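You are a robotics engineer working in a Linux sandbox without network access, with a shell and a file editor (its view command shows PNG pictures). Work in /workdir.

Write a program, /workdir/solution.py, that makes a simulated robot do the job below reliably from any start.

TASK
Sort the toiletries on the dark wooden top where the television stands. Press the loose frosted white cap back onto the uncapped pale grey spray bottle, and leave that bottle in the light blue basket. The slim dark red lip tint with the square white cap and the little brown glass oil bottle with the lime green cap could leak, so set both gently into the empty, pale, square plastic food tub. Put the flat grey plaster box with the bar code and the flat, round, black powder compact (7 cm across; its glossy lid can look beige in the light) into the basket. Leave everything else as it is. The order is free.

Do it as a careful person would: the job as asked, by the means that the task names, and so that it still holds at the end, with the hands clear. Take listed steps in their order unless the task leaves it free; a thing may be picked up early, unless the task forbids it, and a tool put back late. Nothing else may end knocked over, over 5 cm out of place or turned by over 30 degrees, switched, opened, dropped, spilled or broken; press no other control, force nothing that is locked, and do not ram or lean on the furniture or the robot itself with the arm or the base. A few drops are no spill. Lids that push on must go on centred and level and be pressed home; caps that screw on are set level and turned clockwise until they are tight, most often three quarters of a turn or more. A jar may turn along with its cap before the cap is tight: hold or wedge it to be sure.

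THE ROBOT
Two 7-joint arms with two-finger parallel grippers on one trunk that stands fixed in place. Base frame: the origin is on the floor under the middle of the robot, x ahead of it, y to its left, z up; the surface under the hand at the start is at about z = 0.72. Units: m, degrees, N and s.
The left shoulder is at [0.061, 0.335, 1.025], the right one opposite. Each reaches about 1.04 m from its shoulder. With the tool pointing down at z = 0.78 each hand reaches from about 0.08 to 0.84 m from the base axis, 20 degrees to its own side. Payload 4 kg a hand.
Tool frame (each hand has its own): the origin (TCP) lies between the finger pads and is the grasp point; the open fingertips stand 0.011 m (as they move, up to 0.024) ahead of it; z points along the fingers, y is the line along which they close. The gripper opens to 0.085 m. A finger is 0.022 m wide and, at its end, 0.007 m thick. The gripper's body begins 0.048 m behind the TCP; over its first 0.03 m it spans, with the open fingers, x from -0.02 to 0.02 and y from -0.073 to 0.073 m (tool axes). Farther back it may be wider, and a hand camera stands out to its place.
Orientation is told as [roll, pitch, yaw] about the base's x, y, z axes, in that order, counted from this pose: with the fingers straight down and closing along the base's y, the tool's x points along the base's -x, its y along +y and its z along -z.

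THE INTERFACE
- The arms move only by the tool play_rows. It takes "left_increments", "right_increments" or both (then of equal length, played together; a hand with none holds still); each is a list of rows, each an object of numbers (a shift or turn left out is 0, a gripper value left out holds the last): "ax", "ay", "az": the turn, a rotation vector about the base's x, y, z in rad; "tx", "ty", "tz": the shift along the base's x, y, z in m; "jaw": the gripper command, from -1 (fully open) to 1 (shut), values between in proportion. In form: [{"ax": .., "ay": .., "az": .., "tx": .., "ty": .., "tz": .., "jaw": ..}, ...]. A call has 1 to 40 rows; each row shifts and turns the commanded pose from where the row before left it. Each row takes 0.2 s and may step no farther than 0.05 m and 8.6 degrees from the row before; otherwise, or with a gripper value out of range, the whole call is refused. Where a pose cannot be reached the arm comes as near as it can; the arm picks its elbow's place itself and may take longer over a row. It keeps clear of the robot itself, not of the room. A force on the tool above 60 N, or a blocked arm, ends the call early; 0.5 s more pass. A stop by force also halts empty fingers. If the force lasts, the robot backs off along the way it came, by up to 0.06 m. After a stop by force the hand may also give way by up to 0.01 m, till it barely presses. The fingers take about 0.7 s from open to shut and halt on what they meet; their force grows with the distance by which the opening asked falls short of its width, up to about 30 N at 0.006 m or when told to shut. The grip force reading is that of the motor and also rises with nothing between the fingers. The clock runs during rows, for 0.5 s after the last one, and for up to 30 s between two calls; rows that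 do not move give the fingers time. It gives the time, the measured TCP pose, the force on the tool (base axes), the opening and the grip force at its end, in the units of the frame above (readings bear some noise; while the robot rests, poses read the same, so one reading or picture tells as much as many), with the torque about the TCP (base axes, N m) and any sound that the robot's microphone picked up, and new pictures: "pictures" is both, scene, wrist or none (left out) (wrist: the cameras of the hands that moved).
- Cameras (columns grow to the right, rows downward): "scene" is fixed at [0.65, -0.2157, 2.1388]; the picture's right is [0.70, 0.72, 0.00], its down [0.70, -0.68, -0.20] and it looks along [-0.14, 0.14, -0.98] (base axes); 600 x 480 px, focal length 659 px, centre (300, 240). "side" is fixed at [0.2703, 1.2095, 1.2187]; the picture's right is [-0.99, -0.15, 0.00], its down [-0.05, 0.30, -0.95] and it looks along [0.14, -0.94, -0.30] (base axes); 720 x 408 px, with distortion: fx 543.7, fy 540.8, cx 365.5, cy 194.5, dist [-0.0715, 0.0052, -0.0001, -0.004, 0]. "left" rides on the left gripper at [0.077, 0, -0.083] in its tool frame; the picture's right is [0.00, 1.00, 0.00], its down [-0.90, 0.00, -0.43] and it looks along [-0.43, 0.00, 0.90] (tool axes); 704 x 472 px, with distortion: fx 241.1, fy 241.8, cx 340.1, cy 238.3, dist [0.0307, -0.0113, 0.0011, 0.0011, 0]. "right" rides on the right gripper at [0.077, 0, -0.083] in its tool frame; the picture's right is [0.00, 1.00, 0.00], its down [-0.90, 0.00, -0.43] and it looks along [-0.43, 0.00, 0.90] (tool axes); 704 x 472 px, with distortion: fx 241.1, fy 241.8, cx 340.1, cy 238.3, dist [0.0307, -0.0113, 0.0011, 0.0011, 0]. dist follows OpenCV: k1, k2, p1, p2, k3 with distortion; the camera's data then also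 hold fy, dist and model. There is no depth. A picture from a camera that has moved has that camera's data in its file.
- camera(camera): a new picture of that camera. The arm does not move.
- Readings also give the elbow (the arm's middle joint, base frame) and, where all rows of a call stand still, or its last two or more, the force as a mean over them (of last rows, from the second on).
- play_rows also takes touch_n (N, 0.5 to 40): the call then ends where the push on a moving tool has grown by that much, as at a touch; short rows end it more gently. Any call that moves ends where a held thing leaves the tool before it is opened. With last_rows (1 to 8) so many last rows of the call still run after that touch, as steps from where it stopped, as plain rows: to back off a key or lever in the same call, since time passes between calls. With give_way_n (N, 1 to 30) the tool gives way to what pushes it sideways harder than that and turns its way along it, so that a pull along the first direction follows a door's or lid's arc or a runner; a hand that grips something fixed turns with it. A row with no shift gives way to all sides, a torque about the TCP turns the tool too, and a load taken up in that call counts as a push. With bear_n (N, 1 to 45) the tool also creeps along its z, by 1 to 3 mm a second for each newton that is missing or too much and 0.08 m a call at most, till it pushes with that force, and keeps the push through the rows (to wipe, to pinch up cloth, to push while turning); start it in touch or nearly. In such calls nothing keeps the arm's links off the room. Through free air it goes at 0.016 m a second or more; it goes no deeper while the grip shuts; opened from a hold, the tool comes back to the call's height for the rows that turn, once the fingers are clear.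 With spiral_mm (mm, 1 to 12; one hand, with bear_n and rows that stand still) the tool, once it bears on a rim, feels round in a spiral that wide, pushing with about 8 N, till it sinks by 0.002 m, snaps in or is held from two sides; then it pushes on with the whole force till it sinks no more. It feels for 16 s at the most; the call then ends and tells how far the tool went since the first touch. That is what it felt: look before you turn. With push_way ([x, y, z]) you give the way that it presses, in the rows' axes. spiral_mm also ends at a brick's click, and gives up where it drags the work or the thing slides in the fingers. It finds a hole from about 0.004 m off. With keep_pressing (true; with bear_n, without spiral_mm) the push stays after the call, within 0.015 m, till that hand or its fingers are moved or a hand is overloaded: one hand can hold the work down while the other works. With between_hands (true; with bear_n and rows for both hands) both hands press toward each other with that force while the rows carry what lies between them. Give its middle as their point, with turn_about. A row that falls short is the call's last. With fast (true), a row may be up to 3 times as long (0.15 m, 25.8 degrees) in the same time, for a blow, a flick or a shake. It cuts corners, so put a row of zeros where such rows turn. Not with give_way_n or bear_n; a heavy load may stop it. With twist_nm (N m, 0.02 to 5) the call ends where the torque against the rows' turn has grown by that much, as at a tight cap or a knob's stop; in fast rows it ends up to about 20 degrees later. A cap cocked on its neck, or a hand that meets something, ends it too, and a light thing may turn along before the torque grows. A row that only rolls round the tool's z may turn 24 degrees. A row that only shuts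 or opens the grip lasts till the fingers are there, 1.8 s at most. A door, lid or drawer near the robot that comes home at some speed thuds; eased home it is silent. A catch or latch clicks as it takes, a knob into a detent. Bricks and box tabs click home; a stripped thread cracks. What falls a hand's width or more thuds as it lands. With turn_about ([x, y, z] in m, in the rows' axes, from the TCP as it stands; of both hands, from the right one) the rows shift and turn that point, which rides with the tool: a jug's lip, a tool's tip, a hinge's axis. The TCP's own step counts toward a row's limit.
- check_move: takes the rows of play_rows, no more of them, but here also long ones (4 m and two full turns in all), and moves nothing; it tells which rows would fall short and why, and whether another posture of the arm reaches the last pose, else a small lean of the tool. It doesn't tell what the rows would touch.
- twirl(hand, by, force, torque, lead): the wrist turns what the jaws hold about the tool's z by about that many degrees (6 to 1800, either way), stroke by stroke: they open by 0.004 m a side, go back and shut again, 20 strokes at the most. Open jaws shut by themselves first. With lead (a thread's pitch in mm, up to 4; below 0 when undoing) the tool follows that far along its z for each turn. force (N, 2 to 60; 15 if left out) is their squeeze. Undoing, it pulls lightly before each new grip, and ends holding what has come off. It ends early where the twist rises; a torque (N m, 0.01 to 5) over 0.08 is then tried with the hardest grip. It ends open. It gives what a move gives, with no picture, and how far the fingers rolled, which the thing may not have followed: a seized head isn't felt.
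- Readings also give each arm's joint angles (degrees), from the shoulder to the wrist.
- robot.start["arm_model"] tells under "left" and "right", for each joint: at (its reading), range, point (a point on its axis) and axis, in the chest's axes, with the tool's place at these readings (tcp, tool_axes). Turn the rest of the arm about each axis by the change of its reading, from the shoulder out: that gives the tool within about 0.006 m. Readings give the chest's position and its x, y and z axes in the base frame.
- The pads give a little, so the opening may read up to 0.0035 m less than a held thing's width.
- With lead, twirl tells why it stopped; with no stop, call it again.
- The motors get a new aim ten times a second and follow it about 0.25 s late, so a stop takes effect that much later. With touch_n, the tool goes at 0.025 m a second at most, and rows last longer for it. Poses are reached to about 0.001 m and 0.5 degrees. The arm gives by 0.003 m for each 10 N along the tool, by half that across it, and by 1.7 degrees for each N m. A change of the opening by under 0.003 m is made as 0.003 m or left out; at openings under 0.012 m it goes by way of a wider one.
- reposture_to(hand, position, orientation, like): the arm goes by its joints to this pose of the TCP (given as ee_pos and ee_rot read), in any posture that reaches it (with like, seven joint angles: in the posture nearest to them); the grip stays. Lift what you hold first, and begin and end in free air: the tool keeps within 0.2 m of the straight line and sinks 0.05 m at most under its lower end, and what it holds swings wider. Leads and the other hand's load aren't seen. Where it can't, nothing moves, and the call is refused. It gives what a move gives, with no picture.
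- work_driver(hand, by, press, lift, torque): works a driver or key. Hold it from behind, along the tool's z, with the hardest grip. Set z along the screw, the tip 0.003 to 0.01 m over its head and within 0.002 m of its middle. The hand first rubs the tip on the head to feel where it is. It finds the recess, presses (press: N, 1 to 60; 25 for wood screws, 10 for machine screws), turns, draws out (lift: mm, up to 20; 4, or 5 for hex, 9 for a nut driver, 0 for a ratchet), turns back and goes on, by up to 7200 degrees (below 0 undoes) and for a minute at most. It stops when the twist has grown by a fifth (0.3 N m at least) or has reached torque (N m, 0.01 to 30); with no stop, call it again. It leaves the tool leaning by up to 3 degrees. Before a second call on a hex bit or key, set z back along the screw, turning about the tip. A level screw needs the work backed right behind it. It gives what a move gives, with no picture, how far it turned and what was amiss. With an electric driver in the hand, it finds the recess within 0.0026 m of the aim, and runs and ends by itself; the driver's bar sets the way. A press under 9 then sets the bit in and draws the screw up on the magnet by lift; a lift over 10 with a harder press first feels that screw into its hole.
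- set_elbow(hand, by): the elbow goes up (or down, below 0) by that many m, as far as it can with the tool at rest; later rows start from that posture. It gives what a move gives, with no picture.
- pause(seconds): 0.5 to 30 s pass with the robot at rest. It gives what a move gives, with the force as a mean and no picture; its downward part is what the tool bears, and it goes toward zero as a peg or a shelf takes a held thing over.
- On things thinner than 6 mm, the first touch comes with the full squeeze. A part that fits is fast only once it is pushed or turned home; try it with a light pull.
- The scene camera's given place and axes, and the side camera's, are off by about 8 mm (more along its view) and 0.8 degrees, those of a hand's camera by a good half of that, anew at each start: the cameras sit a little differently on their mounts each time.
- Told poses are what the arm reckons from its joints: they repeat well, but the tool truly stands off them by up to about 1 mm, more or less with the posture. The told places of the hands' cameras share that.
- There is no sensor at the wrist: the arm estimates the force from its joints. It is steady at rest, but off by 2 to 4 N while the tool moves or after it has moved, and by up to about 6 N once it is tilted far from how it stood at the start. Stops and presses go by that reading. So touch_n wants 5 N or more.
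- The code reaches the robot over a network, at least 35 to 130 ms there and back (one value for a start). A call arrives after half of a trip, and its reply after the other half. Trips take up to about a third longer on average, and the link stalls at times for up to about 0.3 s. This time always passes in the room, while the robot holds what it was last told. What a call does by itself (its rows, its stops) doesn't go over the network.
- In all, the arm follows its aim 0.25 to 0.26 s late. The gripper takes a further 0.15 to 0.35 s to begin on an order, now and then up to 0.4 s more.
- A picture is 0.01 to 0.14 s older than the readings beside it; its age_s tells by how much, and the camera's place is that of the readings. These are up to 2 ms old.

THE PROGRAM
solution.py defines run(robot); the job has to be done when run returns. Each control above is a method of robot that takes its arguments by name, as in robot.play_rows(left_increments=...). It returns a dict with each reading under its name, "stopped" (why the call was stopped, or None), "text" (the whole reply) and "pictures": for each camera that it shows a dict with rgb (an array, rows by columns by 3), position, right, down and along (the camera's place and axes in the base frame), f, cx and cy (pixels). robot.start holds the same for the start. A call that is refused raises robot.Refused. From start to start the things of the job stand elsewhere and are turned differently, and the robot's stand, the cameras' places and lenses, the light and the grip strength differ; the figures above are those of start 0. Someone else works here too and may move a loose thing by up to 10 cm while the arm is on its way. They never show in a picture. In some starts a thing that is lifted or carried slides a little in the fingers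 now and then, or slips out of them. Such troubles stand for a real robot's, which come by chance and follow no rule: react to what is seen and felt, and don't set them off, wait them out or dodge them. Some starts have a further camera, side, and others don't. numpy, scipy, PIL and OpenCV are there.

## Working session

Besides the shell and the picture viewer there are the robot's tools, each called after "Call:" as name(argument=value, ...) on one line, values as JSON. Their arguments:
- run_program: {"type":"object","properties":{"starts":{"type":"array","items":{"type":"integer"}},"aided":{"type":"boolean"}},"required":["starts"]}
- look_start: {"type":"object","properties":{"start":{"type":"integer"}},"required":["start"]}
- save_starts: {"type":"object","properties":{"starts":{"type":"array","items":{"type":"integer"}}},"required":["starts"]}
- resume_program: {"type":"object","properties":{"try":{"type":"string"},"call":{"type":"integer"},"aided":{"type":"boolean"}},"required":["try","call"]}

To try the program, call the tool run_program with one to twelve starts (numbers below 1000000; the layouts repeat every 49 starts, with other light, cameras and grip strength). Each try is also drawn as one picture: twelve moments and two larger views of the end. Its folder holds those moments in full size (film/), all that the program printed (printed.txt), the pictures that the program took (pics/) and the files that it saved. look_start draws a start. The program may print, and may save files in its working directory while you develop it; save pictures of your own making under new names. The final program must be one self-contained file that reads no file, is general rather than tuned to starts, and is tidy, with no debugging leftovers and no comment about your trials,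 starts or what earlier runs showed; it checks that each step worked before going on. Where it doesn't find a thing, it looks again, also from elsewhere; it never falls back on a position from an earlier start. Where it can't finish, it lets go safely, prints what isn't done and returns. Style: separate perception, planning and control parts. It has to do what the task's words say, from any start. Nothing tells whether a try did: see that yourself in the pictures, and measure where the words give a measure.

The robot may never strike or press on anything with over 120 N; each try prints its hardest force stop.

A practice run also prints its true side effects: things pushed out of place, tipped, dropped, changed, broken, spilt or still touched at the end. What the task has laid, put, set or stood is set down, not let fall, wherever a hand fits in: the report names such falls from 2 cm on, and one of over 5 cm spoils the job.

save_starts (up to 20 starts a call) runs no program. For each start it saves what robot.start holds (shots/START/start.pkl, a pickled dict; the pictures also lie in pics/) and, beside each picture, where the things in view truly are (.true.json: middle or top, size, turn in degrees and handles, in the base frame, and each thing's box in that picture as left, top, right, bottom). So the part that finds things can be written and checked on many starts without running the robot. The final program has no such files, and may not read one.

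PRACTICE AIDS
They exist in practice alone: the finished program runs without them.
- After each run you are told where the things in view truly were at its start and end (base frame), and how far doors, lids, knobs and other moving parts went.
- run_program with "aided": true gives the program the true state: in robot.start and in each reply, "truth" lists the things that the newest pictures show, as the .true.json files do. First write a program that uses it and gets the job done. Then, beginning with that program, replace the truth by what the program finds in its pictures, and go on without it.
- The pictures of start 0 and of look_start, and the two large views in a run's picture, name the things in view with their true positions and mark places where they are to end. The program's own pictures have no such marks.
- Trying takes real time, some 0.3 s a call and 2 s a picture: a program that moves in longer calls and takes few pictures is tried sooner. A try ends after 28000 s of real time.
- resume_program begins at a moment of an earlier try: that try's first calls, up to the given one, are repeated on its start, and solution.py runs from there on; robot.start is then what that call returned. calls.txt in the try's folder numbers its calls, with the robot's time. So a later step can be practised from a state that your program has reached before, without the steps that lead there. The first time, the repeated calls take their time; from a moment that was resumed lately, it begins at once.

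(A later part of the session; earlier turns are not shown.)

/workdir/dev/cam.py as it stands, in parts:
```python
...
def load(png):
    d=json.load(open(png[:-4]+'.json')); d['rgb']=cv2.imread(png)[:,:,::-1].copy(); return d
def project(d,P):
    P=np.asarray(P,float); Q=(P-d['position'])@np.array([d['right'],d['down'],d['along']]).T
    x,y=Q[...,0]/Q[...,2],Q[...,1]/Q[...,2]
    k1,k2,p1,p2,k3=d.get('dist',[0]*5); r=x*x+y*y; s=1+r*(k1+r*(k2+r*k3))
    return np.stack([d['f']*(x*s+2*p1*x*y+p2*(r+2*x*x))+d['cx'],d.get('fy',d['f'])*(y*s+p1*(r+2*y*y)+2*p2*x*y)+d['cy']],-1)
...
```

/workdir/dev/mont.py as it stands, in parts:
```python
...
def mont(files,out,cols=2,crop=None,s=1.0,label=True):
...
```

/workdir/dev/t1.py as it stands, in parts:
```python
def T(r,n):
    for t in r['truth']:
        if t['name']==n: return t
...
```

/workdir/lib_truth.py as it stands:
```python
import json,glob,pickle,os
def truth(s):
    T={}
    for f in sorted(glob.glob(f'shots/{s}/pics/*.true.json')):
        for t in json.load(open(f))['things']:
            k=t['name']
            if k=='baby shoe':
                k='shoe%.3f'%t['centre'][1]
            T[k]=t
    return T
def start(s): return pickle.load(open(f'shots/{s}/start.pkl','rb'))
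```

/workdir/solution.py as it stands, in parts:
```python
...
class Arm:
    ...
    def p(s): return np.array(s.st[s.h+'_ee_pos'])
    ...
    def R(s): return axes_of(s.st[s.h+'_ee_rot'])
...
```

View /workdir/pics/m1.png

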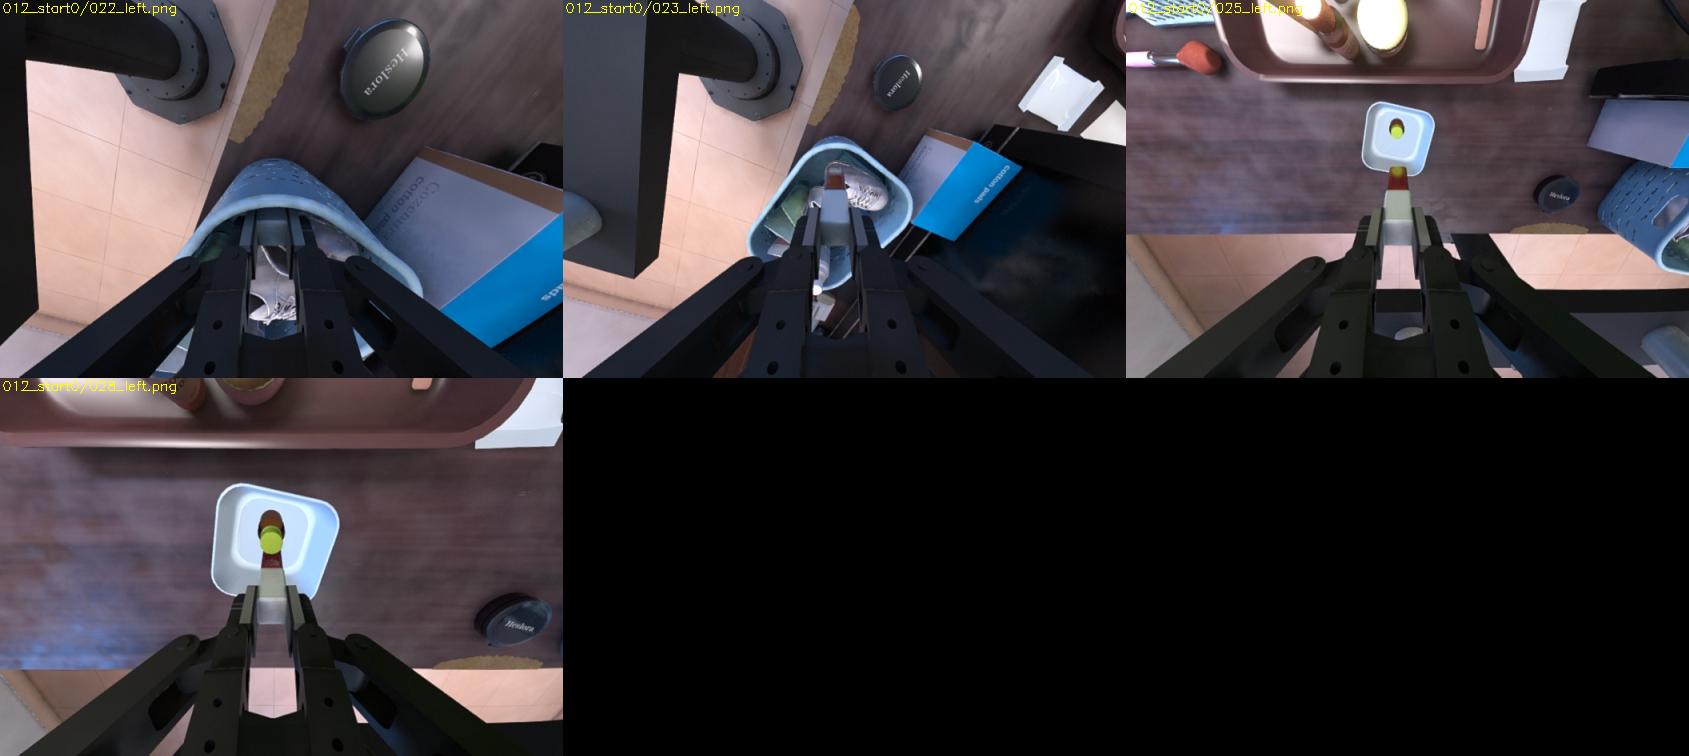

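View /workdir/pics/m2.png

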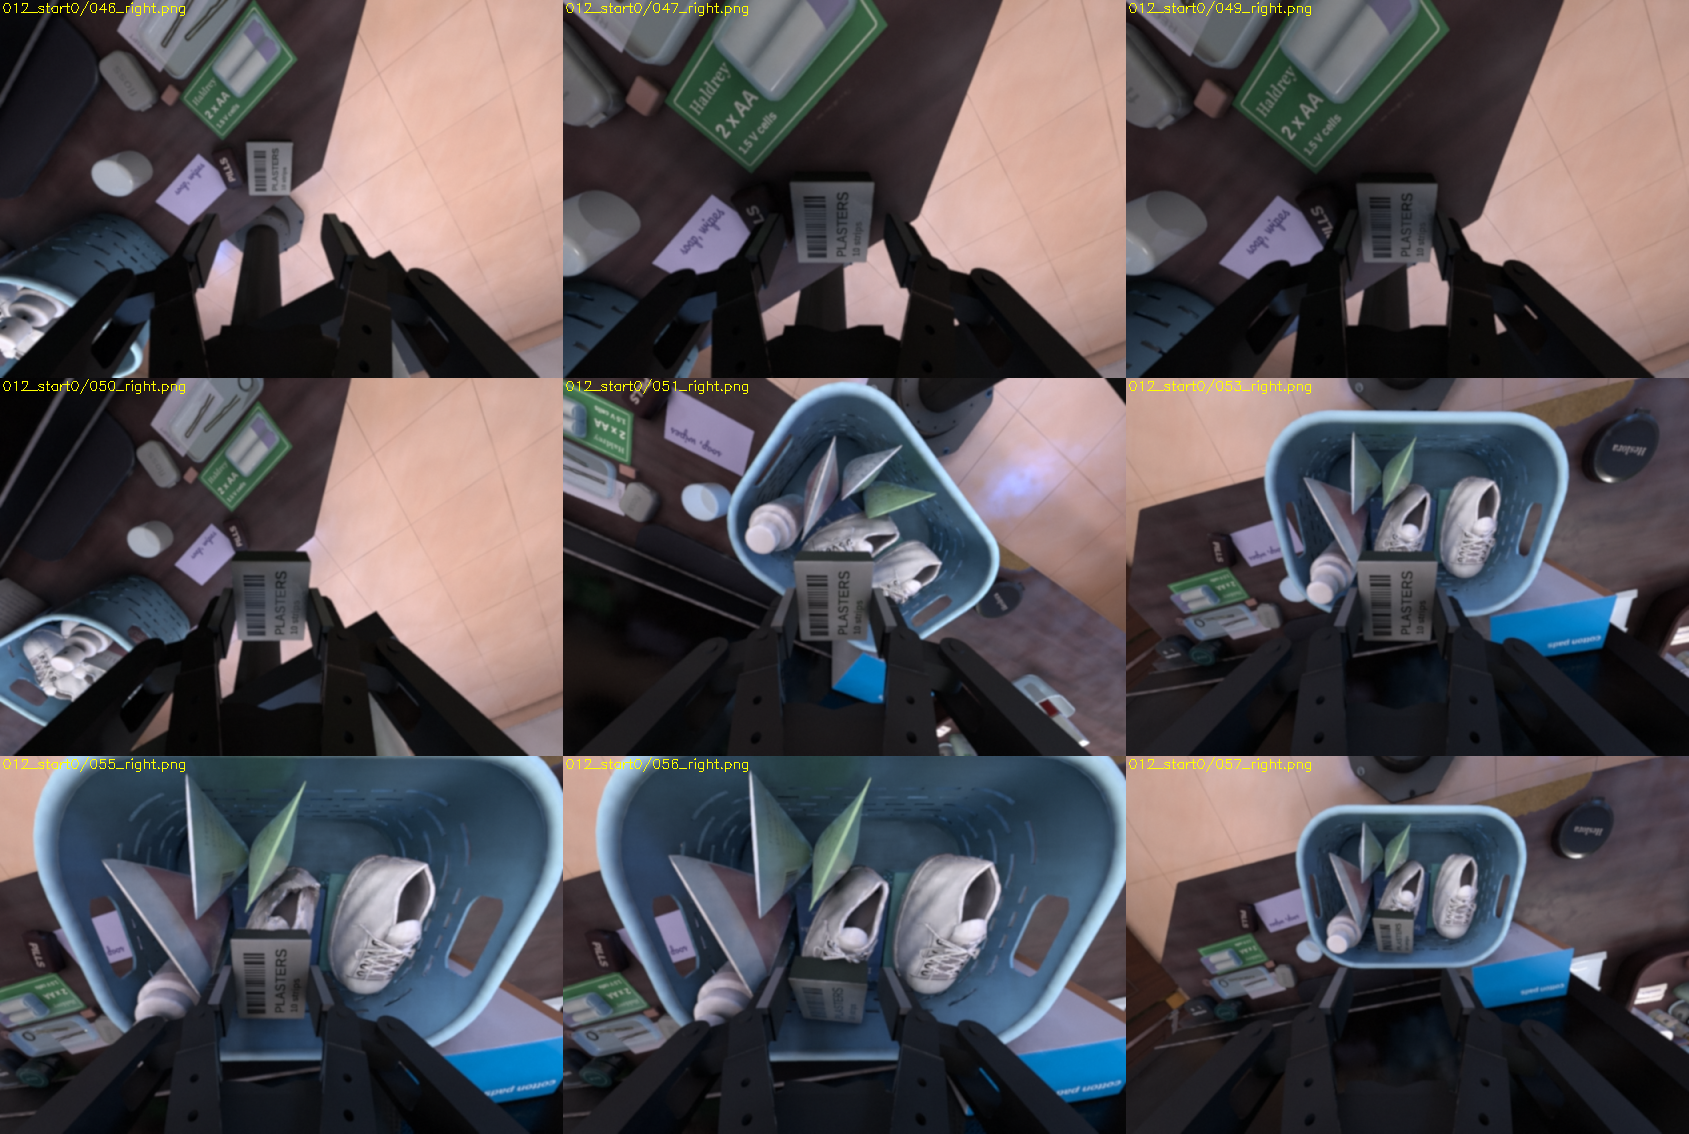

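```bash
cd /workdir; python -c "
from dev.mont import *
mont(['runs/012_start0/pics/%03d_left.png'%i for i in (30,32,33,34,36,40)],'pics/m1.png',3,s=0.8)
from dev.cam import *
for i in (5,23,25,28,30,32,33,34,36):
    d=load('runs/012_start0/pics/%03d_left.png'%i); print(i,np.round(project(d,[[0.475,0.087,0.738],[0.444,0.13,0.738]])*0.8).tolist())
"
```

```text
5 [[190.0, 191.0], [158.0, 149.0]]
23 [[335.0, 89.0], [333.0, 42.0]]
25 [[434.0, 200.0], [404.0, 214.0]]
28 [[519.0, 253.0], [470.0, 272.0]]
30 [[453.0, 212.0], [419.0, 228.0]]
32 [[315.0, 208.0], [294.0, 190.0]]
33 [[270.0, 176.0], [260.0, 125.0]]
34 [[271.0, 249.0], [248.0, 158.0]]
36 [[271.0, 242.0], [249.0, 152.0]]
```

View /workdir/pics/m1.png

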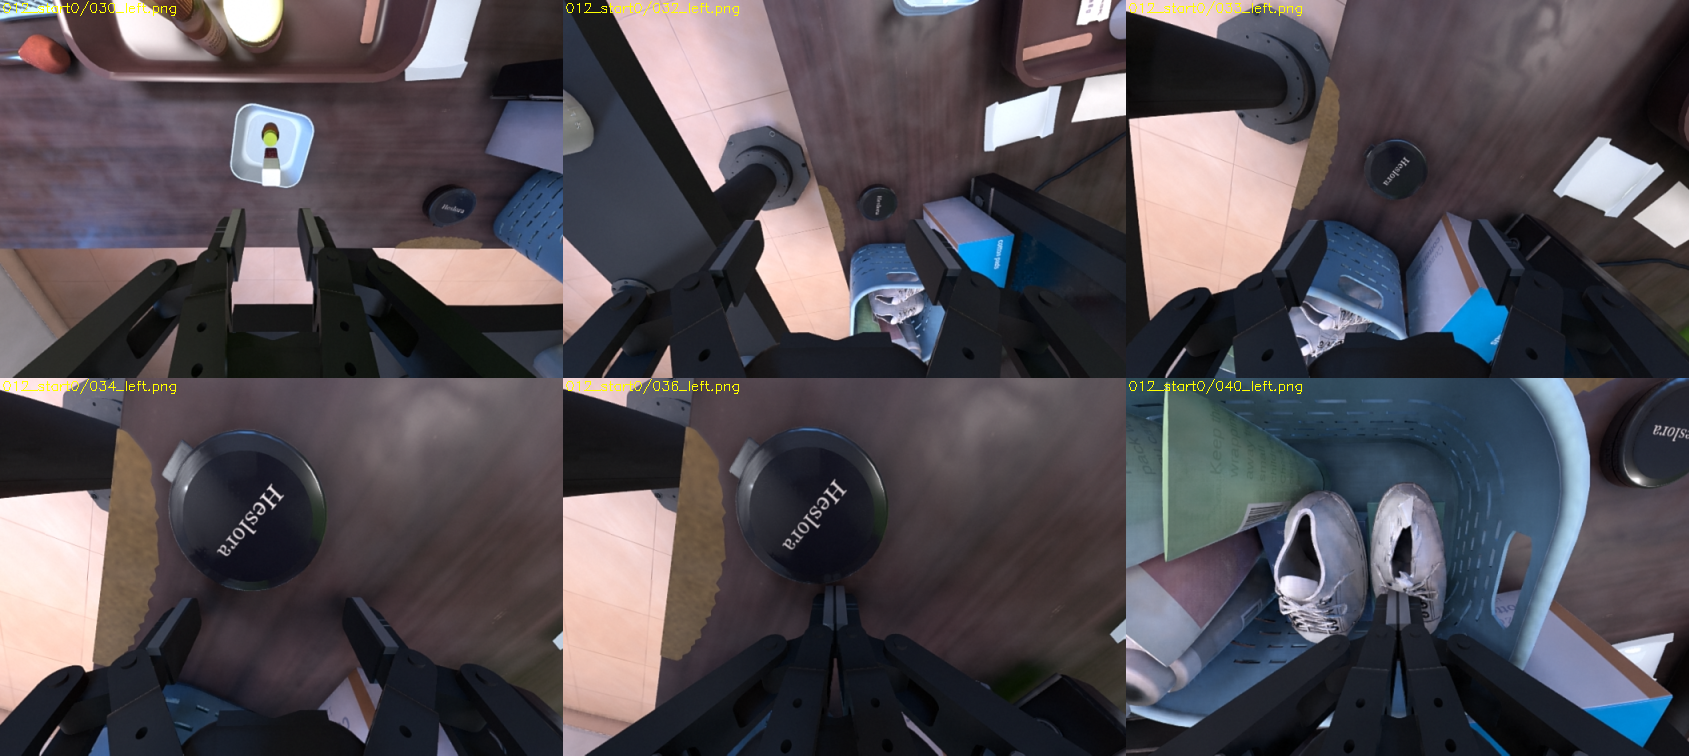

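```bash
cd /workdir; mkdir -p src; cat > src/a_common.py <<'EOF'
"""Sort the toiletries on the television's top.

Parts, in this order:
  models      what the hand and the things of the job look like
  perception  pictures -> the top's edge, camera mounts, heights, poses of things
  planning    poses and paths that are within reach and keep clear of the room
  control     the two arms
  the job     the steps, each with its check
"""
from dataclasses import dataclass, field, replace
from functools import lru_cache
from itertools import combinations, product
from typing import Callable

import cv2
import numpy as np
from scipy import ndimage
from scipy.optimize import least_squares
from scipy.spatial.transform import Rotation

TOP = 0.72
HANDS = ("left", "right")
UP = np.array([0.0, 0.0, 1.0])


class Trouble(Exception):
    """A step did not go as planned; it may be tried again."""


def unit(v):
    return v / np.maximum(np.linalg.norm(v, axis=-1, keepdims=True), 1e-12)


def way(degrees):
    """The level unit vector with this azimuth."""
    a = np.radians(degrees)
    return np.stack([np.cos(a), np.sin(a), np.zeros_like(a)], -1)


def azimuth(v):
    return np.degrees(np.arctan2(v[..., 1], v[..., 0]))


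def about_z(degrees):
    return Rotation.from_euler("z", degrees, degrees=True).as_matrix()


def signed_angle(a, b, axis):
    return np.degrees(np.arctan2(np.sum(np.cross(a, b) * axis, -1), np.sum(a * b, -1)))


def at_height(point, z):
    return np.array([point[0], point[1], z])


def level_distance(a, b):
    return float(np.linalg.norm(a[:2] - b[:2]))


def ramp(x, zero, one):
    """0 at `zero`, 1 at `one`, linear in between."""
    return np.clip((x - zero) / (one - zero), 0.0, 1.0)


@dataclass(frozen=True)
class Pose:
    """A place `p` and axes `R` (as columns); both may hold many along leading dimensions."""
    p: np.ndarray
    R: np.ndarray

    def __getitem__(self, index):
        return Pose(self.p[index], self.R[index])

    def __matmul__(self, inner):
        return Pose(self.p + (self.R @ inner.p[..., None])[..., 0], self.R @ inner.R)

    def inverse(self):
        back = np.swapaxes(self.R, -1, -2)
        return Pose(-(back @ self.p[..., None])[..., 0], back)

    def apply(self, points):
        return self.p[..., None, :] + points @ np.swapaxes(self.R, -1, -2)

    def shifted(self, by):
        return Pose(self.p + by, self.R)

    @property
    def yaw(self):
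        return azimuth(self.R[..., 0])

    @staticmethod
    def stack(poses):
        return Pose(np.array([a.p for a in poses]), np.array([a.R for a in poses]))


# ======================================================================================
# Models
# ======================================================================================

FULL_OPENING = 0.085
FINGERS_DOWN = np.diag([-1.0, 1.0, -1.0])
CAMERA_PLACE = np.array([0.077, 0.0, -0.083])
CAMERA_PITCH = 25.5


def fingertip(opening):
    """How far the fingertips stand ahead of the TCP."""
    return float(np.interp(opening, [0.0, 0.02, 0.039, 0.047, 0.068, 0.085],
                           [0.024, 0.024, 0.0225, 0.021, 0.0167, 0.011]))


def hand_links(opening):
    """The fingers and the palm in the tool frame: (half width in x, corners in y and z)."""
    y, z = opening / 2, fingertip(opening)
    knuckle = (y + 0.031, z - 0.051)
    driver = (0.062 + 0.13 * opening, -0.097 + 0.1 * (FULL_OPENING - opening))
    finger = [
        (0.011, [(y, z), (y + 0.007, z), (y + 0.012, z - 0.038), (y, z - 0.038)]),
        (0.0135, [(y + 0.006, z - 0.025), knuckle, (y + 0.004, z - 0.052)]),
        (0.0135, [knuckle, (y + 0.02, z - 0.058), (driver[0] - 0.014, driver[1]), driver]),
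        (0.0195, [(y + 0.002, z - 0.044), (y + 0.016, z - 0.046), (0.022, -0.088), (0.006, -0.082)]),
    ]
    other = [(half, [(-a, b) for a, b in corners]) for half, corners in finger]
    palm = (0.0375, [(-0.03, -0.072), (0.03, -0.072), (0.043, -0.1), (-0.043, -0.1)])
    return finger + other + [palm]
EOF
cat > src/b_perception.py <<'EOF'


# ======================================================================================
# Perception: pictures
# ======================================================================================

class View:
    """An undistorted picture, the pose of its camera, and which pixels show the room."""

    def __init__(self, camera, picture, opening=None):
        self.camera = camera
        raw = np.ascontiguousarray(picture["rgb"], np.uint8)
        self.size = raw.shape[1::-1]
        self.K = np.array([[picture["f"], 0, picture["cx"]],
                           [0, picture.get("fy", picture["f"]), picture["cy"]], [0, 0, 1.0]])
        maps = cv2.initUndistortRectifyMap(self.K, np.array(picture.get("dist", [0] * 5), float),
                                           None, self.K, self.size, cv2.CV_32FC1)
        self.rgb = cv2.remap(raw, *maps, cv2.INTER_CUBIC)
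        self.mask = cv2.remap(np.ones(raw.shape[:2], np.uint8), *maps, cv2.INTER_NEAREST)
        self.mask = cv2.erode(self.mask, np.ones((5, 5)), borderValue=0)
        axes = np.column_stack([picture[k] for k in ("right", "down", "along")])
        self.told = Pose(np.array(picture["position"], float), Rotation.from_matrix(axes).as_matrix())
        self.pose = self.told
        self.opening = opening

    def project(self, points):
        q = (points - self.pose.p) @ self.pose.R @ self.K.T
        return q[..., :2] / np.maximum(q[..., 2:], 1e-4)

    def hide(self, points, margin):
        """Mask the outline of these points, widened by so many pixels."""
        hull = cv2.convexHull(np.clip(self.project(points), -5000, 5000).astype(np.int32))
        cv2.fillConvexPoly(self.mask, hull, 0)
        cv2.polylines(self.mask, [hull], True, 0, 2 * margin)

    def hide_hand(self, tool, margin):
        for half, corners in hand_links(self.opening):
            self.hide(tool.apply(np.array([(x, *c) for x in (-half, half) for c in corners])), margin)
EOF
cat > build.py <<'EOF'
import glob,sys
parts=sorted(glob.glob('src/[a-e]_*.py'))+sys.argv[2:]
open(sys.argv[1] if len(sys.argv)>1 else 'solution.py','w').write(''.join(open(p).read() for p in parts))
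EOF
python build.py sol_dev.py; cat runs/012_start0/pics/022_left.json; echo; python - <<'EOF'
from sol_dev import *
from dev.cam import load
from dev.mont import mont
from lib_truth import *
st=start(0)
tool=Pose(np.array(st['left_ee_pos']),Rotation.from_euler('xyz',st['left_ee_rot'],degrees=True).as_matrix()@FINGERS_DOWN)
v=View('left',st['pictures']['left']); m=tool.inverse()@v.told; print(m)
ims=[]
for f,w in (('032_left',0.085),('030_left',0.034),('025_left',0.018),('036_left',0.0),('051_right',0.046),('046_right',0.065)):
    v=View('left',load('runs/012_start0/pics/%s.png'%f),w); t=v.told@m.inverse(); v.hide_hand(t,1)
    im=(255*(v.rgb[:,:,::-1]/255.)**0.5).astype(np.uint8).copy(); c,_=cv2.findContours(v.mask,cv2.RETR_LIST,cv2.CHAIN_APPROX_NONE); cv2.drawContours(im,c,-1,(0,255,0),1); ims.append(im[200:])
mont(ims,'pics/m1.png',2,s=1.3)
EOF
```

```text
{"position": [0.4008, 0.04, 0.9141], "right": [0.9051, 0.4253, 0.0005], "down": [0.384, -0.8178, 0.4285], "along": [0.1826, -0.3878, -0.9035], "f": 241.1, "cx": 340.1, "cy": 238.3, "fy": 241.8, "dist": [0.0307, -0.0113, 0.0011, 0.0011, 0], "model": "radial", "age_s": 0.036}
Pose(p=array([ 0.07584498, -0.00036788, -0.08256775]), R=array([[ 1.87923252e-04, -9.02148598e-01, -4.31425395e-01],
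       [ 9.99995565e-01, -1.11285200e-03,  2.76265677e-03],
       [-2.97243955e-03, -4.31424001e-01,  9.02144388e-01]]))
```

View /workdir/pics/m1.png

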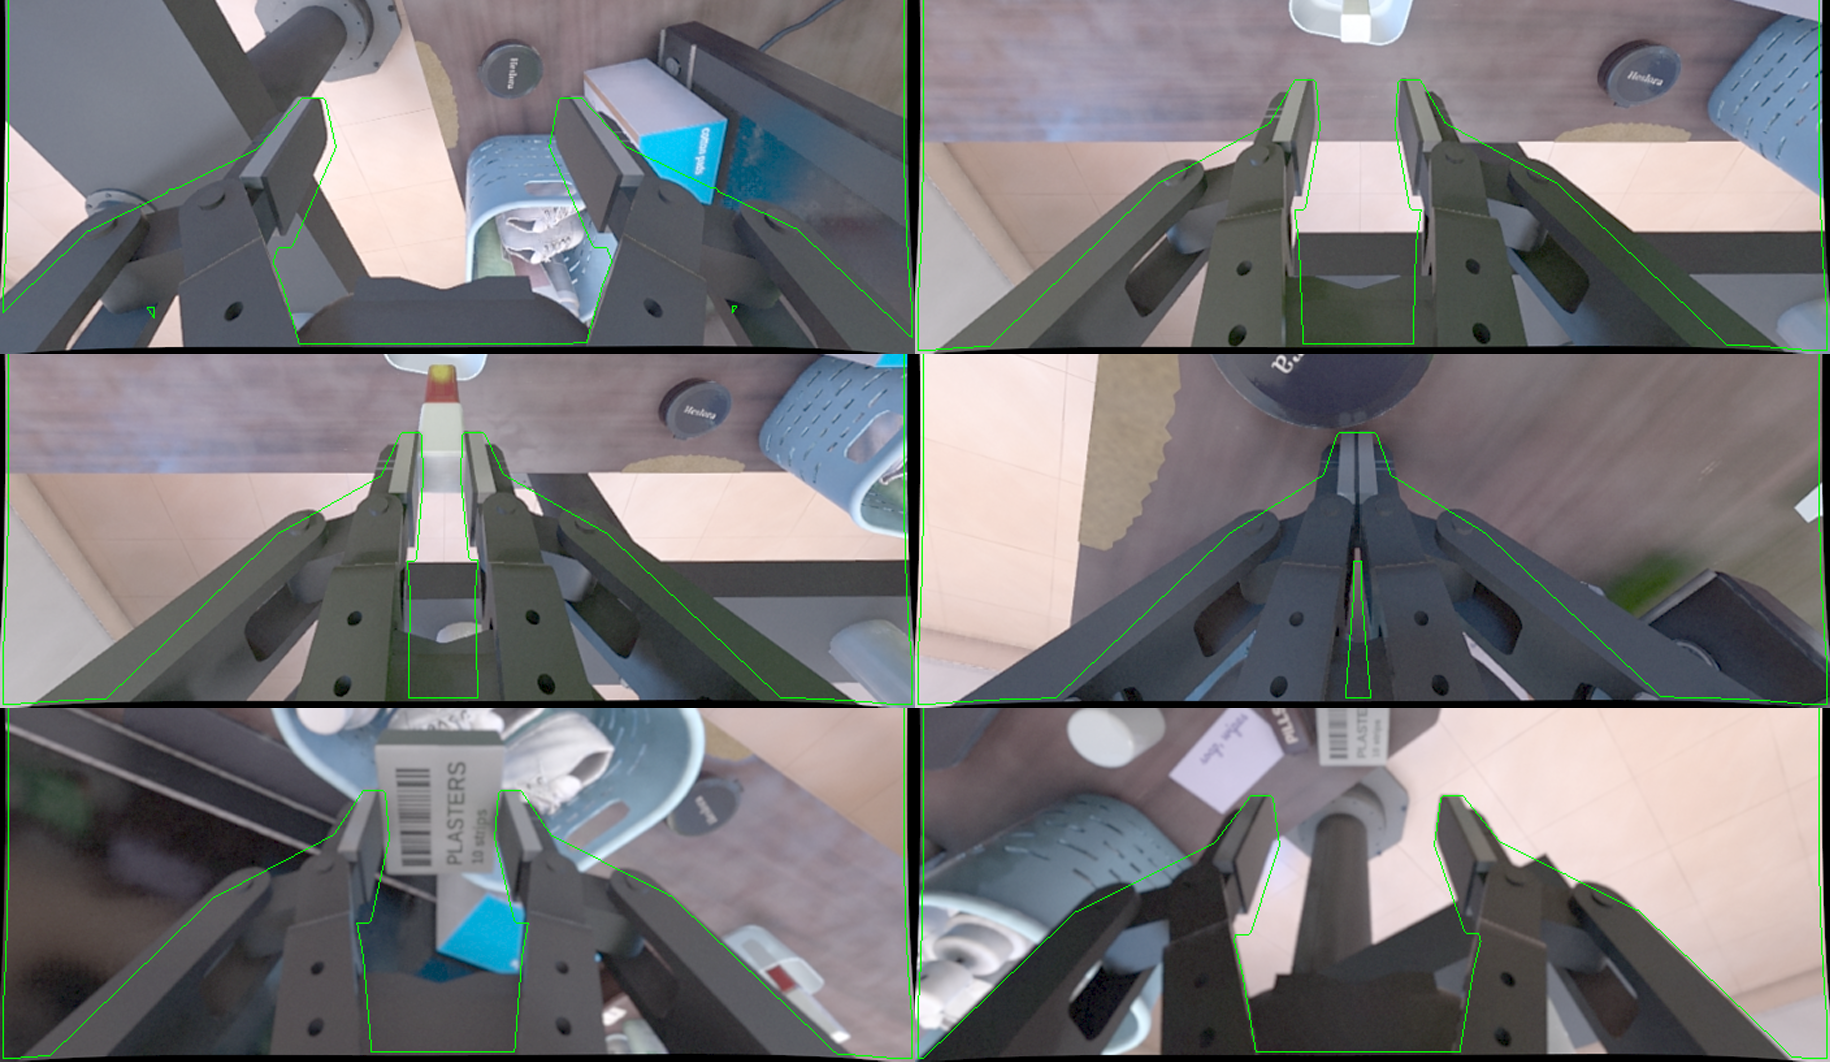

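```bash
cd /workdir; python - <<'EOF'
s=open('src/a_common.py').read()
a=s.index('CAMERA_PLACE'); 
s=s[:a]+'''CAMERA_PITCH = 25.5
CAMERA_MOUNT = Pose(np.array([0.077, 0.0, -0.083]),
                    Rotation.from_euler("zy", [90, -CAMERA_PITCH], degrees=True).as_matrix())


def fingertip(opening):
    """How far the fingertips stand ahead of the TCP."""
    return float(np.interp(opening, [0.0, 0.02, 0.039, 0.047, 0.068, 0.085],
                           [0.024, 0.024, 0.0225, 0.021, 0.0167, 0.011]))


def hand_links(opening):
    """The fingers and the palm in the tool frame: (half width in x, corners in y and z)."""
    y, z = opening / 2, fingertip(opening)
    knuckle = (y + 0.033, z - 0.046)
    driver = (0.066 + 0.09 * opening, -0.088 + 0.1 * (FULL_OPENING - opening))
    finger = [
        (0.011, [(y, z), (y + 0.007, z), (y + 0.012, z - 0.038), (y, z - 0.038)]),
        (0.0135, [(y + 0.008, z - 0.025), knuckle, (y + 0.004, z - 0.052)]),
        (0.0135, [knuckle, (y + 0.018, z - 0.058), (driver[0] - 0.02, driver[1] - 0.008), driver]),
        (0.0195, [(y + 0.002, z - 0.044), (y + 0.016, z - 0.046), (0.022, -0.088), (0.006, -0.082)]),
    ]
    other = [(half, [(-a, b) for a, b in corners]) for half, corners in finger]
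    palm = (0.02, [(-0.018, -0.05), (0.018, -0.05), (0.04, -0.08), (-0.04, -0.08)])
    return finger + other + [palm]


@lru_cache(None)
def outline(length, width, corner, gap):
    """Points about `gap` apart round a rectangle with rounded corners, and their outward normals."""
    a, b = length / 2 - corner, width / 2 - corner
    points, normals = [], []
    for k, (centre, run) in enumerate([((a, b), b), ((-a, b), a), ((-a, -b), b), ((a, -b), a)]):
        centre, n = np.array([*centre, 0.0]), round(2 * run / gap)
        for i in range(n):
            points.append(centre + corner * way(90.0 * k) - way(90.0 * k + 90) * 2 * run * (i + 0.5) / n)
            normals.append(way(90.0 * k))
        n = round(corner * np.pi / 2 / gap)
        for i in range(n):
            normals.append(way(90.0 * (k + (i + 0.5) / n)))
            points.append(centre + corner * normals[-1])
    return np.array(points), np.array(normals)
'''
open('src/a_common.py','w').write(s)
EOF
cat > src/b_perception.py <<'EOF'


# ======================================================================================
# Perception: pictures
# ======================================================================================

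@dataclass(frozen=True)
class Grid:
    """A level patch of square cells; rows run along the frame's x, columns along its y."""
    frame: Pose
    shape: tuple
    cell: float

    @staticmethod
    def around(point, radius, cell):
        n = 2 * round(radius / cell) + 1
        corner = at_height(point[:2] - (n // 2) * cell, 0.0)
        return Grid(Pose(corner, np.eye(3)), (n, n), cell)

    def place(self, row, column, z):
        local = np.stack(np.broadcast_arrays(row * self.cell, column * self.cell, z), -1)
        return self.frame.p + local @ self.frame.R.T

    def places(self, z):
        return self.place(*np.indices(self.shape), z)

    def index(self, points):
        return ((points - self.frame.p) @ self.frame.R)[..., :2] / self.cell


class View:
    """An undistorted picture, the pose of its camera, and which pixels show the room."""

    def __init__(self, camera, picture, opening=None):
        self.camera, self.opening = camera, opening
        raw = np.ascontiguousarray(picture["rgb"], np.uint8)
        self.size = raw.shape[1::-1]
        self.K = np.array([[picture["f"], 0, picture["cx"]],
                           [0, picture.get("fy", picture["f"]), picture["cy"]], [0, 0, 1.0]])
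        maps = cv2.initUndistortRectifyMap(self.K, np.array(picture.get("dist", [0] * 5), float),
                                           None, self.K, self.size, cv2.CV_32FC1)
        self.rgb = cv2.remap(raw, *maps, cv2.INTER_CUBIC)
        covered = cv2.remap(np.ones(raw.shape[:2], np.uint8), *maps, cv2.INTER_NEAREST)
        self.covered = cv2.erode(covered, np.ones((5, 5)), borderValue=0)
        self.soft = cv2.GaussianBlur(np.log(self.rgb + np.float32(20)), (0, 0), 0.7)
        axes = np.column_stack([picture[k] for k in ("right", "down", "along")])
        self.told = Pose(np.array(picture["position"], float), Rotation.from_matrix(axes).as_matrix())
        self.tool = self.told @ CAMERA_MOUNT.inverse()
        self.remount(None)

    def remount(self, error):
        """Take the camera to sit off its told pose by `error` (None where that is not known)."""
        self.pose = self.told if error is None else self.told @ error
        self.mask = self.covered.copy()
        if self.camera in HANDS:
            for half, corners in hand_links(self.opening):
                link = np.array([(x, *c) for x in (-half, half) for c in corners])
                self.hide(self.tool.apply(link), 18 if error is None else 4)

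    def hide(self, points, margin):
        """Mask the outline of these points, widened by so many pixels."""
        hull = cv2.convexHull(np.clip(self.project(points), -5000, 5000).astype(np.int32))
        cv2.fillConvexPoly(self.mask, hull, 0)
        cv2.polylines(self.mask, [hull], True, 0, 2 * margin)

    def project(self, points):
        q = (points - self.pose.p) @ self.pose.R @ self.K.T
        return np.where(q[..., 2:] > 1e-3, q[..., :2] / np.maximum(q[..., 2:], 1e-3), -1e4)

    def sample(self, image, points, mode=cv2.INTER_LINEAR):
        pixels = self.project(points).astype(np.float32).reshape(-1, points.shape[-2], 2)
        return cv2.remap(image, pixels, None, mode).reshape(points.shape[:-1] + image.shape[2:])

    def shows(self, points):
        return self.sample(self.mask, points, cv2.INTER_NEAREST) > 0

    def pixel_size(self, points):
        return ((points - self.pose.p) @ self.pose.R[:, 2]) / self.K[0, 0]

    def flatten(self, grid, z):
        """The picture as seen on the level plane at height z, and which cells it shows."""
        origin = grid.place(0, 0, z)
        steps = [grid.place(0, 1, z) - origin, grid.place(1, 0, z) - origin, origin - self.pose.p]
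        H = self.K @ self.pose.R.T @ np.column_stack(steps)
        size, inverse = grid.shape[::-1], cv2.WARP_INVERSE_MAP
        image = cv2.warpPerspective(self.soft, H, size, flags=inverse | cv2.INTER_LINEAR)
        shown = cv2.warpPerspective(self.mask, H, size, flags=inverse | cv2.INTER_NEAREST)
        rows, columns = np.ogrid[:grid.shape[0], :grid.shape[1]]
        ahead = H[2, 0] * columns + H[2, 1] * rows + H[2, 2] > 0.02
        return image, (cv2.erode(shown, np.ones((3, 3))) > 0) & ahead


def gradients(image):
    """Change per cell along the rows' and the columns' index."""
    return (cv2.Sobel(image, cv2.CV_32F, 0, 1, scale=1 / 8), cv2.Sobel(image, cv2.CV_32F, 1, 0, scale=1 / 8))


def find_front_edge(views):
    """A frame on the straight edge where the bright floor gives way to the dark top.

    Its x points from the edge into the top, its y along the edge.
    """
    grid = Grid.around(np.array([0.45, 0.0]), 0.9, 0.005)
    places = grid.places(TOP)
    angles, bin_width, bins = np.arange(-80.0, 80.0, 0.5), 0.01, 100
    votes = np.zeros((len(angles), bins))
    for view in views:
        image, shown = view.flatten(grid, TOP)
        darker = -np.stack(gradients(image.mean(2)), -1)
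        strength = np.linalg.norm(darker, axis=-1)
        ok = shown & (strength > 0.06)
        spots, toward, weight = places[ok], azimuth(darker[ok]), np.minimum(strength[ok], 0.25)
        for row, angle in enumerate(angles):
            near = np.abs(toward - angle) < 12
            count = np.histogram(spots[near] @ way(angle), bins, (0, bins * bin_width), weights=weight[near])[0]
            votes[row] += np.sqrt(ndimage.gaussian_filter1d(count, 0.8))
    votes[:, :12] = 0
    row, column = np.unravel_index(votes.argmax(), votes.shape)
    return Pose(way(angles[row]) * (column + 0.5) * bin_width, about_z(angles[row]))
EOF
python build.py sol_dev.py; cat > dev/util.py <<'EOF'
import sys; sys.path.insert(0,'/workdir')
from sol_dev import *
from lib_truth import *
from dev.mont import mont
def start_views(st):
    return [View(c,p,st.get(c+'_opening')) for c,p in st['pictures'].items()]
def world(T):
    b=T['plastic basket']; R=about_z(b['yaw']+103.); return Pose(np.array([*b['centre'][:2],0])-R@[0.46,-0.117,0],R)
EOF
python - <<'EOF'
from dev.util import *
import time
print(CAMERA_MOUNT)
for s in range(49):
    st=start(s); V=start_views(st); W=world(truth(s)); t=time.time(); out=[]
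    for vs in (V,[v for v in V if v.camera!='side']):
        e=W.inverse()@find_front_edge(vs); k=(-0.117-e.p[1])/e.R[1,1]
        out.append((round(float(e.p[0]+k*e.R[0,1]),3),round(float(e.yaw),1)))
    print(s,out,end=' | ')
print(time.time()-t)
EOF
```

```text
Pose(p=array([ 0.077,  0.   , -0.083]), R=array([[ 1.66533454e-16, -9.02585284e-01, -4.30511097e-01],
       [ 1.00000000e+00,  1.66533454e-16,  0.00000000e+00],
       [ 5.55111512e-17, -4.30511097e-01,  9.02585284e-01]]))
0 [(0.375, 0.0), (0.659, 2.0)] | 1 [(0.385, 0.0), (0.666, 0.5)] | 2 [(0.656, -1.5), (0.656, -1.5)] | 3 [(0.714, 2.5), (0.684, -5.5)] | 4 [(0.345, 1.5), (0.639, 2.5)] | 5 [(0.379, -0.5), (0.667, -4.0)] | 6 [(0.653, -1.0), (0.653, -1.0)] | 7 [(0.706, 3.0), (0.655, 1.5)] | 8 [(0.665, 0.0), (0.665, 0.0)] | 9 [(0.661, 2.0), (0.661, 0.5)] | 10 [(0.376, -1.5), (0.662, -1.0)] | 11 [(0.361, 1.5), (0.361, 1.5)] | 12 [(0.374, 0.0), (0.644, 0.0)] | 13 [(0.661, 0.5), (0.662, -1.0)] | 14 [(0.375, 0.0), (0.673, -4.0)] | 15 [(0.374, 0.0), (0.669, -5.0)] | 16 [(0.378, -0.5), (0.378, -0.5)] | 17 [(0.665, 0.0), (0.669, -0.5)] | 18 [(0.375, 0.0), (0.655, 0.0)] | 19 [(0.652, -1.0), (0.368, -0.5)] | 20 [(0.715, 0.0), (0.37, 0.5)] | 21 [(0.661, -5.0), (0.368, -0.5)] | 22 [(0.66, -5.0), (0.661, -1.0)] | 23 [(0.368, -0.5), (0.652, -1.0)] | 24 [(0.654, -2.5), (0.656, -1.5)] | 25 [(0.377, 1.0), (0.671, -4.5)] | 26 [(0.652, -1.0), (0.654, 0.0)] | 27 [(0.62, -3.0), (0.374, 0.0)] | 28 [(0.371, 0.5), (0.365, 0.0)] | 29 [(0.671, -3.0), (0.671, -3.0)] | 30 [(0.69, 4.0), (0.677, -4.5)] | 31 [(0.685, -3.5), (0.685, -4.5)] | 32 [(0.662, -1.0), (0.662, -1.0)] | 33 [(0.371, 0.5), (0.645, 0.0)] | 34 [(0.376, 1.0), (0.65, 3.0)] | 35 [(0.634, -0.5), (0.314, -0.5)] | 36 [(0.64, 3.0), (0.645, 0.0)] | 37 [(0.648, 2.0), (0.649, -0.5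)] | 38 [(0.587, -17.0), (0.646, 4.0)] | 39 [(0.375, 0.0), (0.375, 0.0)] | 40 [(0.378, -0.5), (0.679, -5.0)] | 41 [(0.375, 0.0), (0.655, 0.0)] | 42 [(0.378, -0.5), (0.378, -0.5)] | 43 [(0.382, 0.5), (0.675, 0.0)] | 44 [(0.655, 0.0), (0.671, -4.5)] | 45 [(0.665, 0.0), (0.665, 0.0)] | 46 [(0.375, 0.0), (0.375, 0.0)] | 47 [(0.375, 0.0), (0.371, 0.5)] | 48 [(0.654, 1.5), (0.684, -6.0)] | 0.2980327606201172
```

```bash
cd /workdir; python - <<'EOF'
s=open('src/b_perception.py').read()
a=s.index('    for view in views:\n        image, shown = view.flatten(grid, TOP)')
s=s[:a]+'''    for view in views:
        image, shown = view.flatten(grid, TOP)
        white = np.percentile(view.soft[..., 0], 90)
        bright = ramp(image[..., 0] - white, -0.7, -0.35).astype(np.float32)
        darker = -np.stack(gradients(cv2.GaussianBlur(bright, (0, 0), 1.0)), -1)
        strength = np.linalg.norm(darker, axis=-1)
        wide = cv2.blur(bright, (17, 17))
        ok = shown & (strength > 0.08) & (wide > 0.25) & (wide < 0.75)
        spots, toward, weight = places[ok], azimuth(darker[ok]), strength[ok]
        for row, angle in enumerate(angles):
            near = np.abs(toward - angle) < 6
            votes[row] += np.histogram(spots[near] @ way(angle), bins, (0, bins * bin_width),
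                                       weights=weight[near])[0]
    votes = ndimage.gaussian_filter(votes, (1.5, 0.8))
    votes[:, :10] = 0
    row, column = np.unravel_index(votes.argmax(), votes.shape)
    return Pose(way(angles[row]) * (column + 0.5) * bin_width, about_z(angles[row]))
'''
open('src/b_perception.py','w').write(s)
EOF
python build.py sol_dev.py; cat > dev/edge_test.py <<'EOF'
from dev.util import *
import time
for s in range(49):
    st=start(s); V=start_views(st); W=world(truth(s)); t=time.time(); out=[]
    for vs in (V,[v for v in V if v.camera!='side'],[v for v in V if v.camera=='scene'],[v for v in V if v.camera in HANDS]):
        e=W.inverse()@find_front_edge(vs); k=(-0.117-e.p[1])/e.R[1,1]
        out.append('%d/%.1f'%(round(float(e.p[0]+k*e.R[0,1]-0.375)*1000),round(float(e.yaw),1)))
    print(s,*out,end=' | ')
print(time.time()-t)
EOF
python -m dev.edge_test
```

```text
0 1/0.5 -8/1.0 -8/1.0 0/0.0 | 1 10/0.0 -2/-1.0 10/0.0 -1/-0.5 | 2 7/-1.0 14/-0.5 26/0.5 -56/-0.5 | 3 10/0.0 10/0.0 16/0.5 8/-1.0 | 4 -3/0.5 -27/-2.0 -23/0.5 -3/0.5 | 5 0/0.0 -1/1.5 -1/1.5 7/-1.0 | 6 7/-1.0 7/-1.0 26/0.5 0/0.0 | 7 -10/-1.5 -27/1.0 -27/1.0 0/0.0 | 8 -3/-1.0 -3/-1.0 -10/0.0 0/0.0 | 9 9/1.5 9/0.0 13/-0.5 3/-0.5 | 10 3/-0.5 3/-0.5 9/0.0 -3/-1.0 | 11 -14/1.5 -14/1.5 -25/0.5 -9/1.0 | 12 -136/-4.5 -5/0.5 -19/1.0 -1/0.0 | 13 -7/-0.5 -7/-0.5 -14/0.5 -1/0.0 | 14 0/0.0 3/-0.5 3/-0.5 3/-0.5 | 15 -2/-1.0 -2/-1.0 -1/0.0 -97/-0.5 | 16 3/-0.5 3/-0.5 6/-1.0 -4/-1.0 | 17 4/-0.5 4/-0.5 0/0.0 10/0.0 | 18 0/0.0 0/0.0 2/1.0 -6/-0.5 | 19 0/0.0 -7/-0.5 0/0.0 -7/-0.5 | 20 -5/0.5 -5/0.5 -5/0.5 -5/0.5 | 21 -3/0.5 -3/0.5 -3/0.5 -3/-1.0 | 22 0/-1.5 -7/-0.5 -11/0.0 0/-1.5 | 23 -7/-0.5 -3/0.5 -10/0.0 -300/42.0 | 24 -7/-0.5 -7/-0.5 -4/0.5 -11/0.0 | 25 0/0.0 0/0.0 -4/0.5 -76/-0.5 | 26 2/1.0 2/1.0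 2/1.0 -57/-0.5 | 27 -1/0.0 -1/0.0 -1/0.0 3/-0.5 | 28 -4/0.5 -4/0.5 -10/0.0 0/0.0 | 29 -2/-1.0 4/-0.5 10/0.0 -4/0.5 | 30 3/-0.5 7/-1.0 7/-1.0 -97/-0.5 | 31 10/0.0 10/0.0 15/0.5 -110/0.0 | 32 3/-0.5 3/-0.5 7/0.5 3/-0.5 | 33 -4/0.5 0/0.0 0/0.0 -50/0.0 | 34 1/1.0 1/1.0 0/0.0 -82/-1.0 | 35 -1/-0.5 -59/0.5 0/0.0 -58/1.0 | 36 1/1.0 -4/0.5 -4/0.5 -70/0.0 | 37 -137/-5.0 -13/1.5 -16/-0.5 1/1.0 | 38 7/-1.0 -18/1.0 -20/0.0 -78/1.0 | 39 4/-0.5 4/-0.5 0/0.0 7/-1.0 | 40 3/-0.5 3/-0.5 3/-0.5 1/1.0 | 41 -4/0.5 -4/0.5 -6/-0.5 -78/1.0 | 42 0/0.0 3/-0.5 3/-0.5 3/-0.5 | 43 7/0.5 7/0.5 7/0.5 7/-1.0 | 44 0/0.0 4/-0.5 6/0.5 -6/-0.5 | 45 3/-0.5 3/-0.5 0/0.0 6/0.5 | 46 0/0.0 0/0.0 0/0.0 -7/1.5 | 47 0/0.0 -10/0.0 -10/0.0 -4/0.5 | 48 3/-0.5 3/-0.5 241/-1.5 3/-0.5 | 0.2739531993865967
```

```bash
cd /workdir; grep -h -i -A3 "out of reach\|fall short" runs/*/printed.txt | cut -c1-420 | head -30; grep -h "X \[" runs/*/printed.txt | sed 's/[0-9.]\+/N/g' | sort | uniq -c | sort -rn | cut -c1-330 | head -20
```

```text
{'stopped': None, 'text': 'right hand would fall short: row 1 (row 1: joint 4 at its end (1 is at the shoulder); short by 0.153 m and 0.0 degrees; no clear posture reaches the last pose from here)', 'right hand would fall short': 'row 1 (row 1: joint 4 at its end (1 is at the shoulder); short by 0.153 m and 0.0 degrees; no clear posture reaches the last pose from here)', 'truth': [{'name': 'face mist bottle', 'centre
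right go [ 0.52 -0.12  0.92] -> [ 0.5202 -0.1204  0.9213] [0.0, 15.0, -0.1] [-2.6, 54.0, -55.3, 67.0, 31.5, 89.0, 133.2] F [-1.0, -0.2, 2.3] o 0.0852 0.1 t 3.4
right go [ 0.5  -0.2   0.89] -> [ 0.5006 -0.1993  0.8894] [0.2, 0.3, 0.1] [-17.4, 43.0, -56.4, 95.8, 39.1, 63.4, 129.6] F [-1.5, -0.8, 2.5] o 0.0852 0.1 t 5.4
right go [ 0.5  -0.04  0.88] -> [ 0.4999 -0.0407  0.8799] [-0.1, 9.7, 0.0] [6.3, 54.6, -52.7, 72.1, 34.3, 78.3, 123.5] F [-0.4, -2.0, 1.0] o 0.0852 0.1 t 7.5
--
   X ['right hand out of reach, approached as far as the arm can: row 3 (row 3: joint 4 at its end (1 is at the shoulder); short by 0.011 m and 0.0 degrees)']
SHORT
--
   X ['left hand out of reach, approached as far as the arm can: row 1 (row 1: joint 6, 7 at its end (1 is at the shoulder); short by 0.001 m and 4.0 degrees)']
SHORT
      6    X ["stopped in row N (right hand): the force on the tool changed by as much as was asked; the commanded pose now lies on the row's line, as far along as the tool got"]
      3    X []
      3    X ["stopped in row N (left hand): the force on the tool changed by as much as was asked; the commanded pose now lies on the row's line, as far along as the tool got"]
      1    X ['stopped in row N (right hand): the held thing left the tool; the commanded pose is now the measured one']
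      1    X ['right hand out of reach, approached as far as the arm can: row N (row N: joint N at its end (N is at the shoulder); short by N m and N degrees)']
      1    X ['left hand out of reach, approached as far as the arm can: row N (row N: joint N, N at its end (N is at the shoulder); short by N m and N degrees)']
      1    X ['heard: snap']
      1    X ['heard: click']
```

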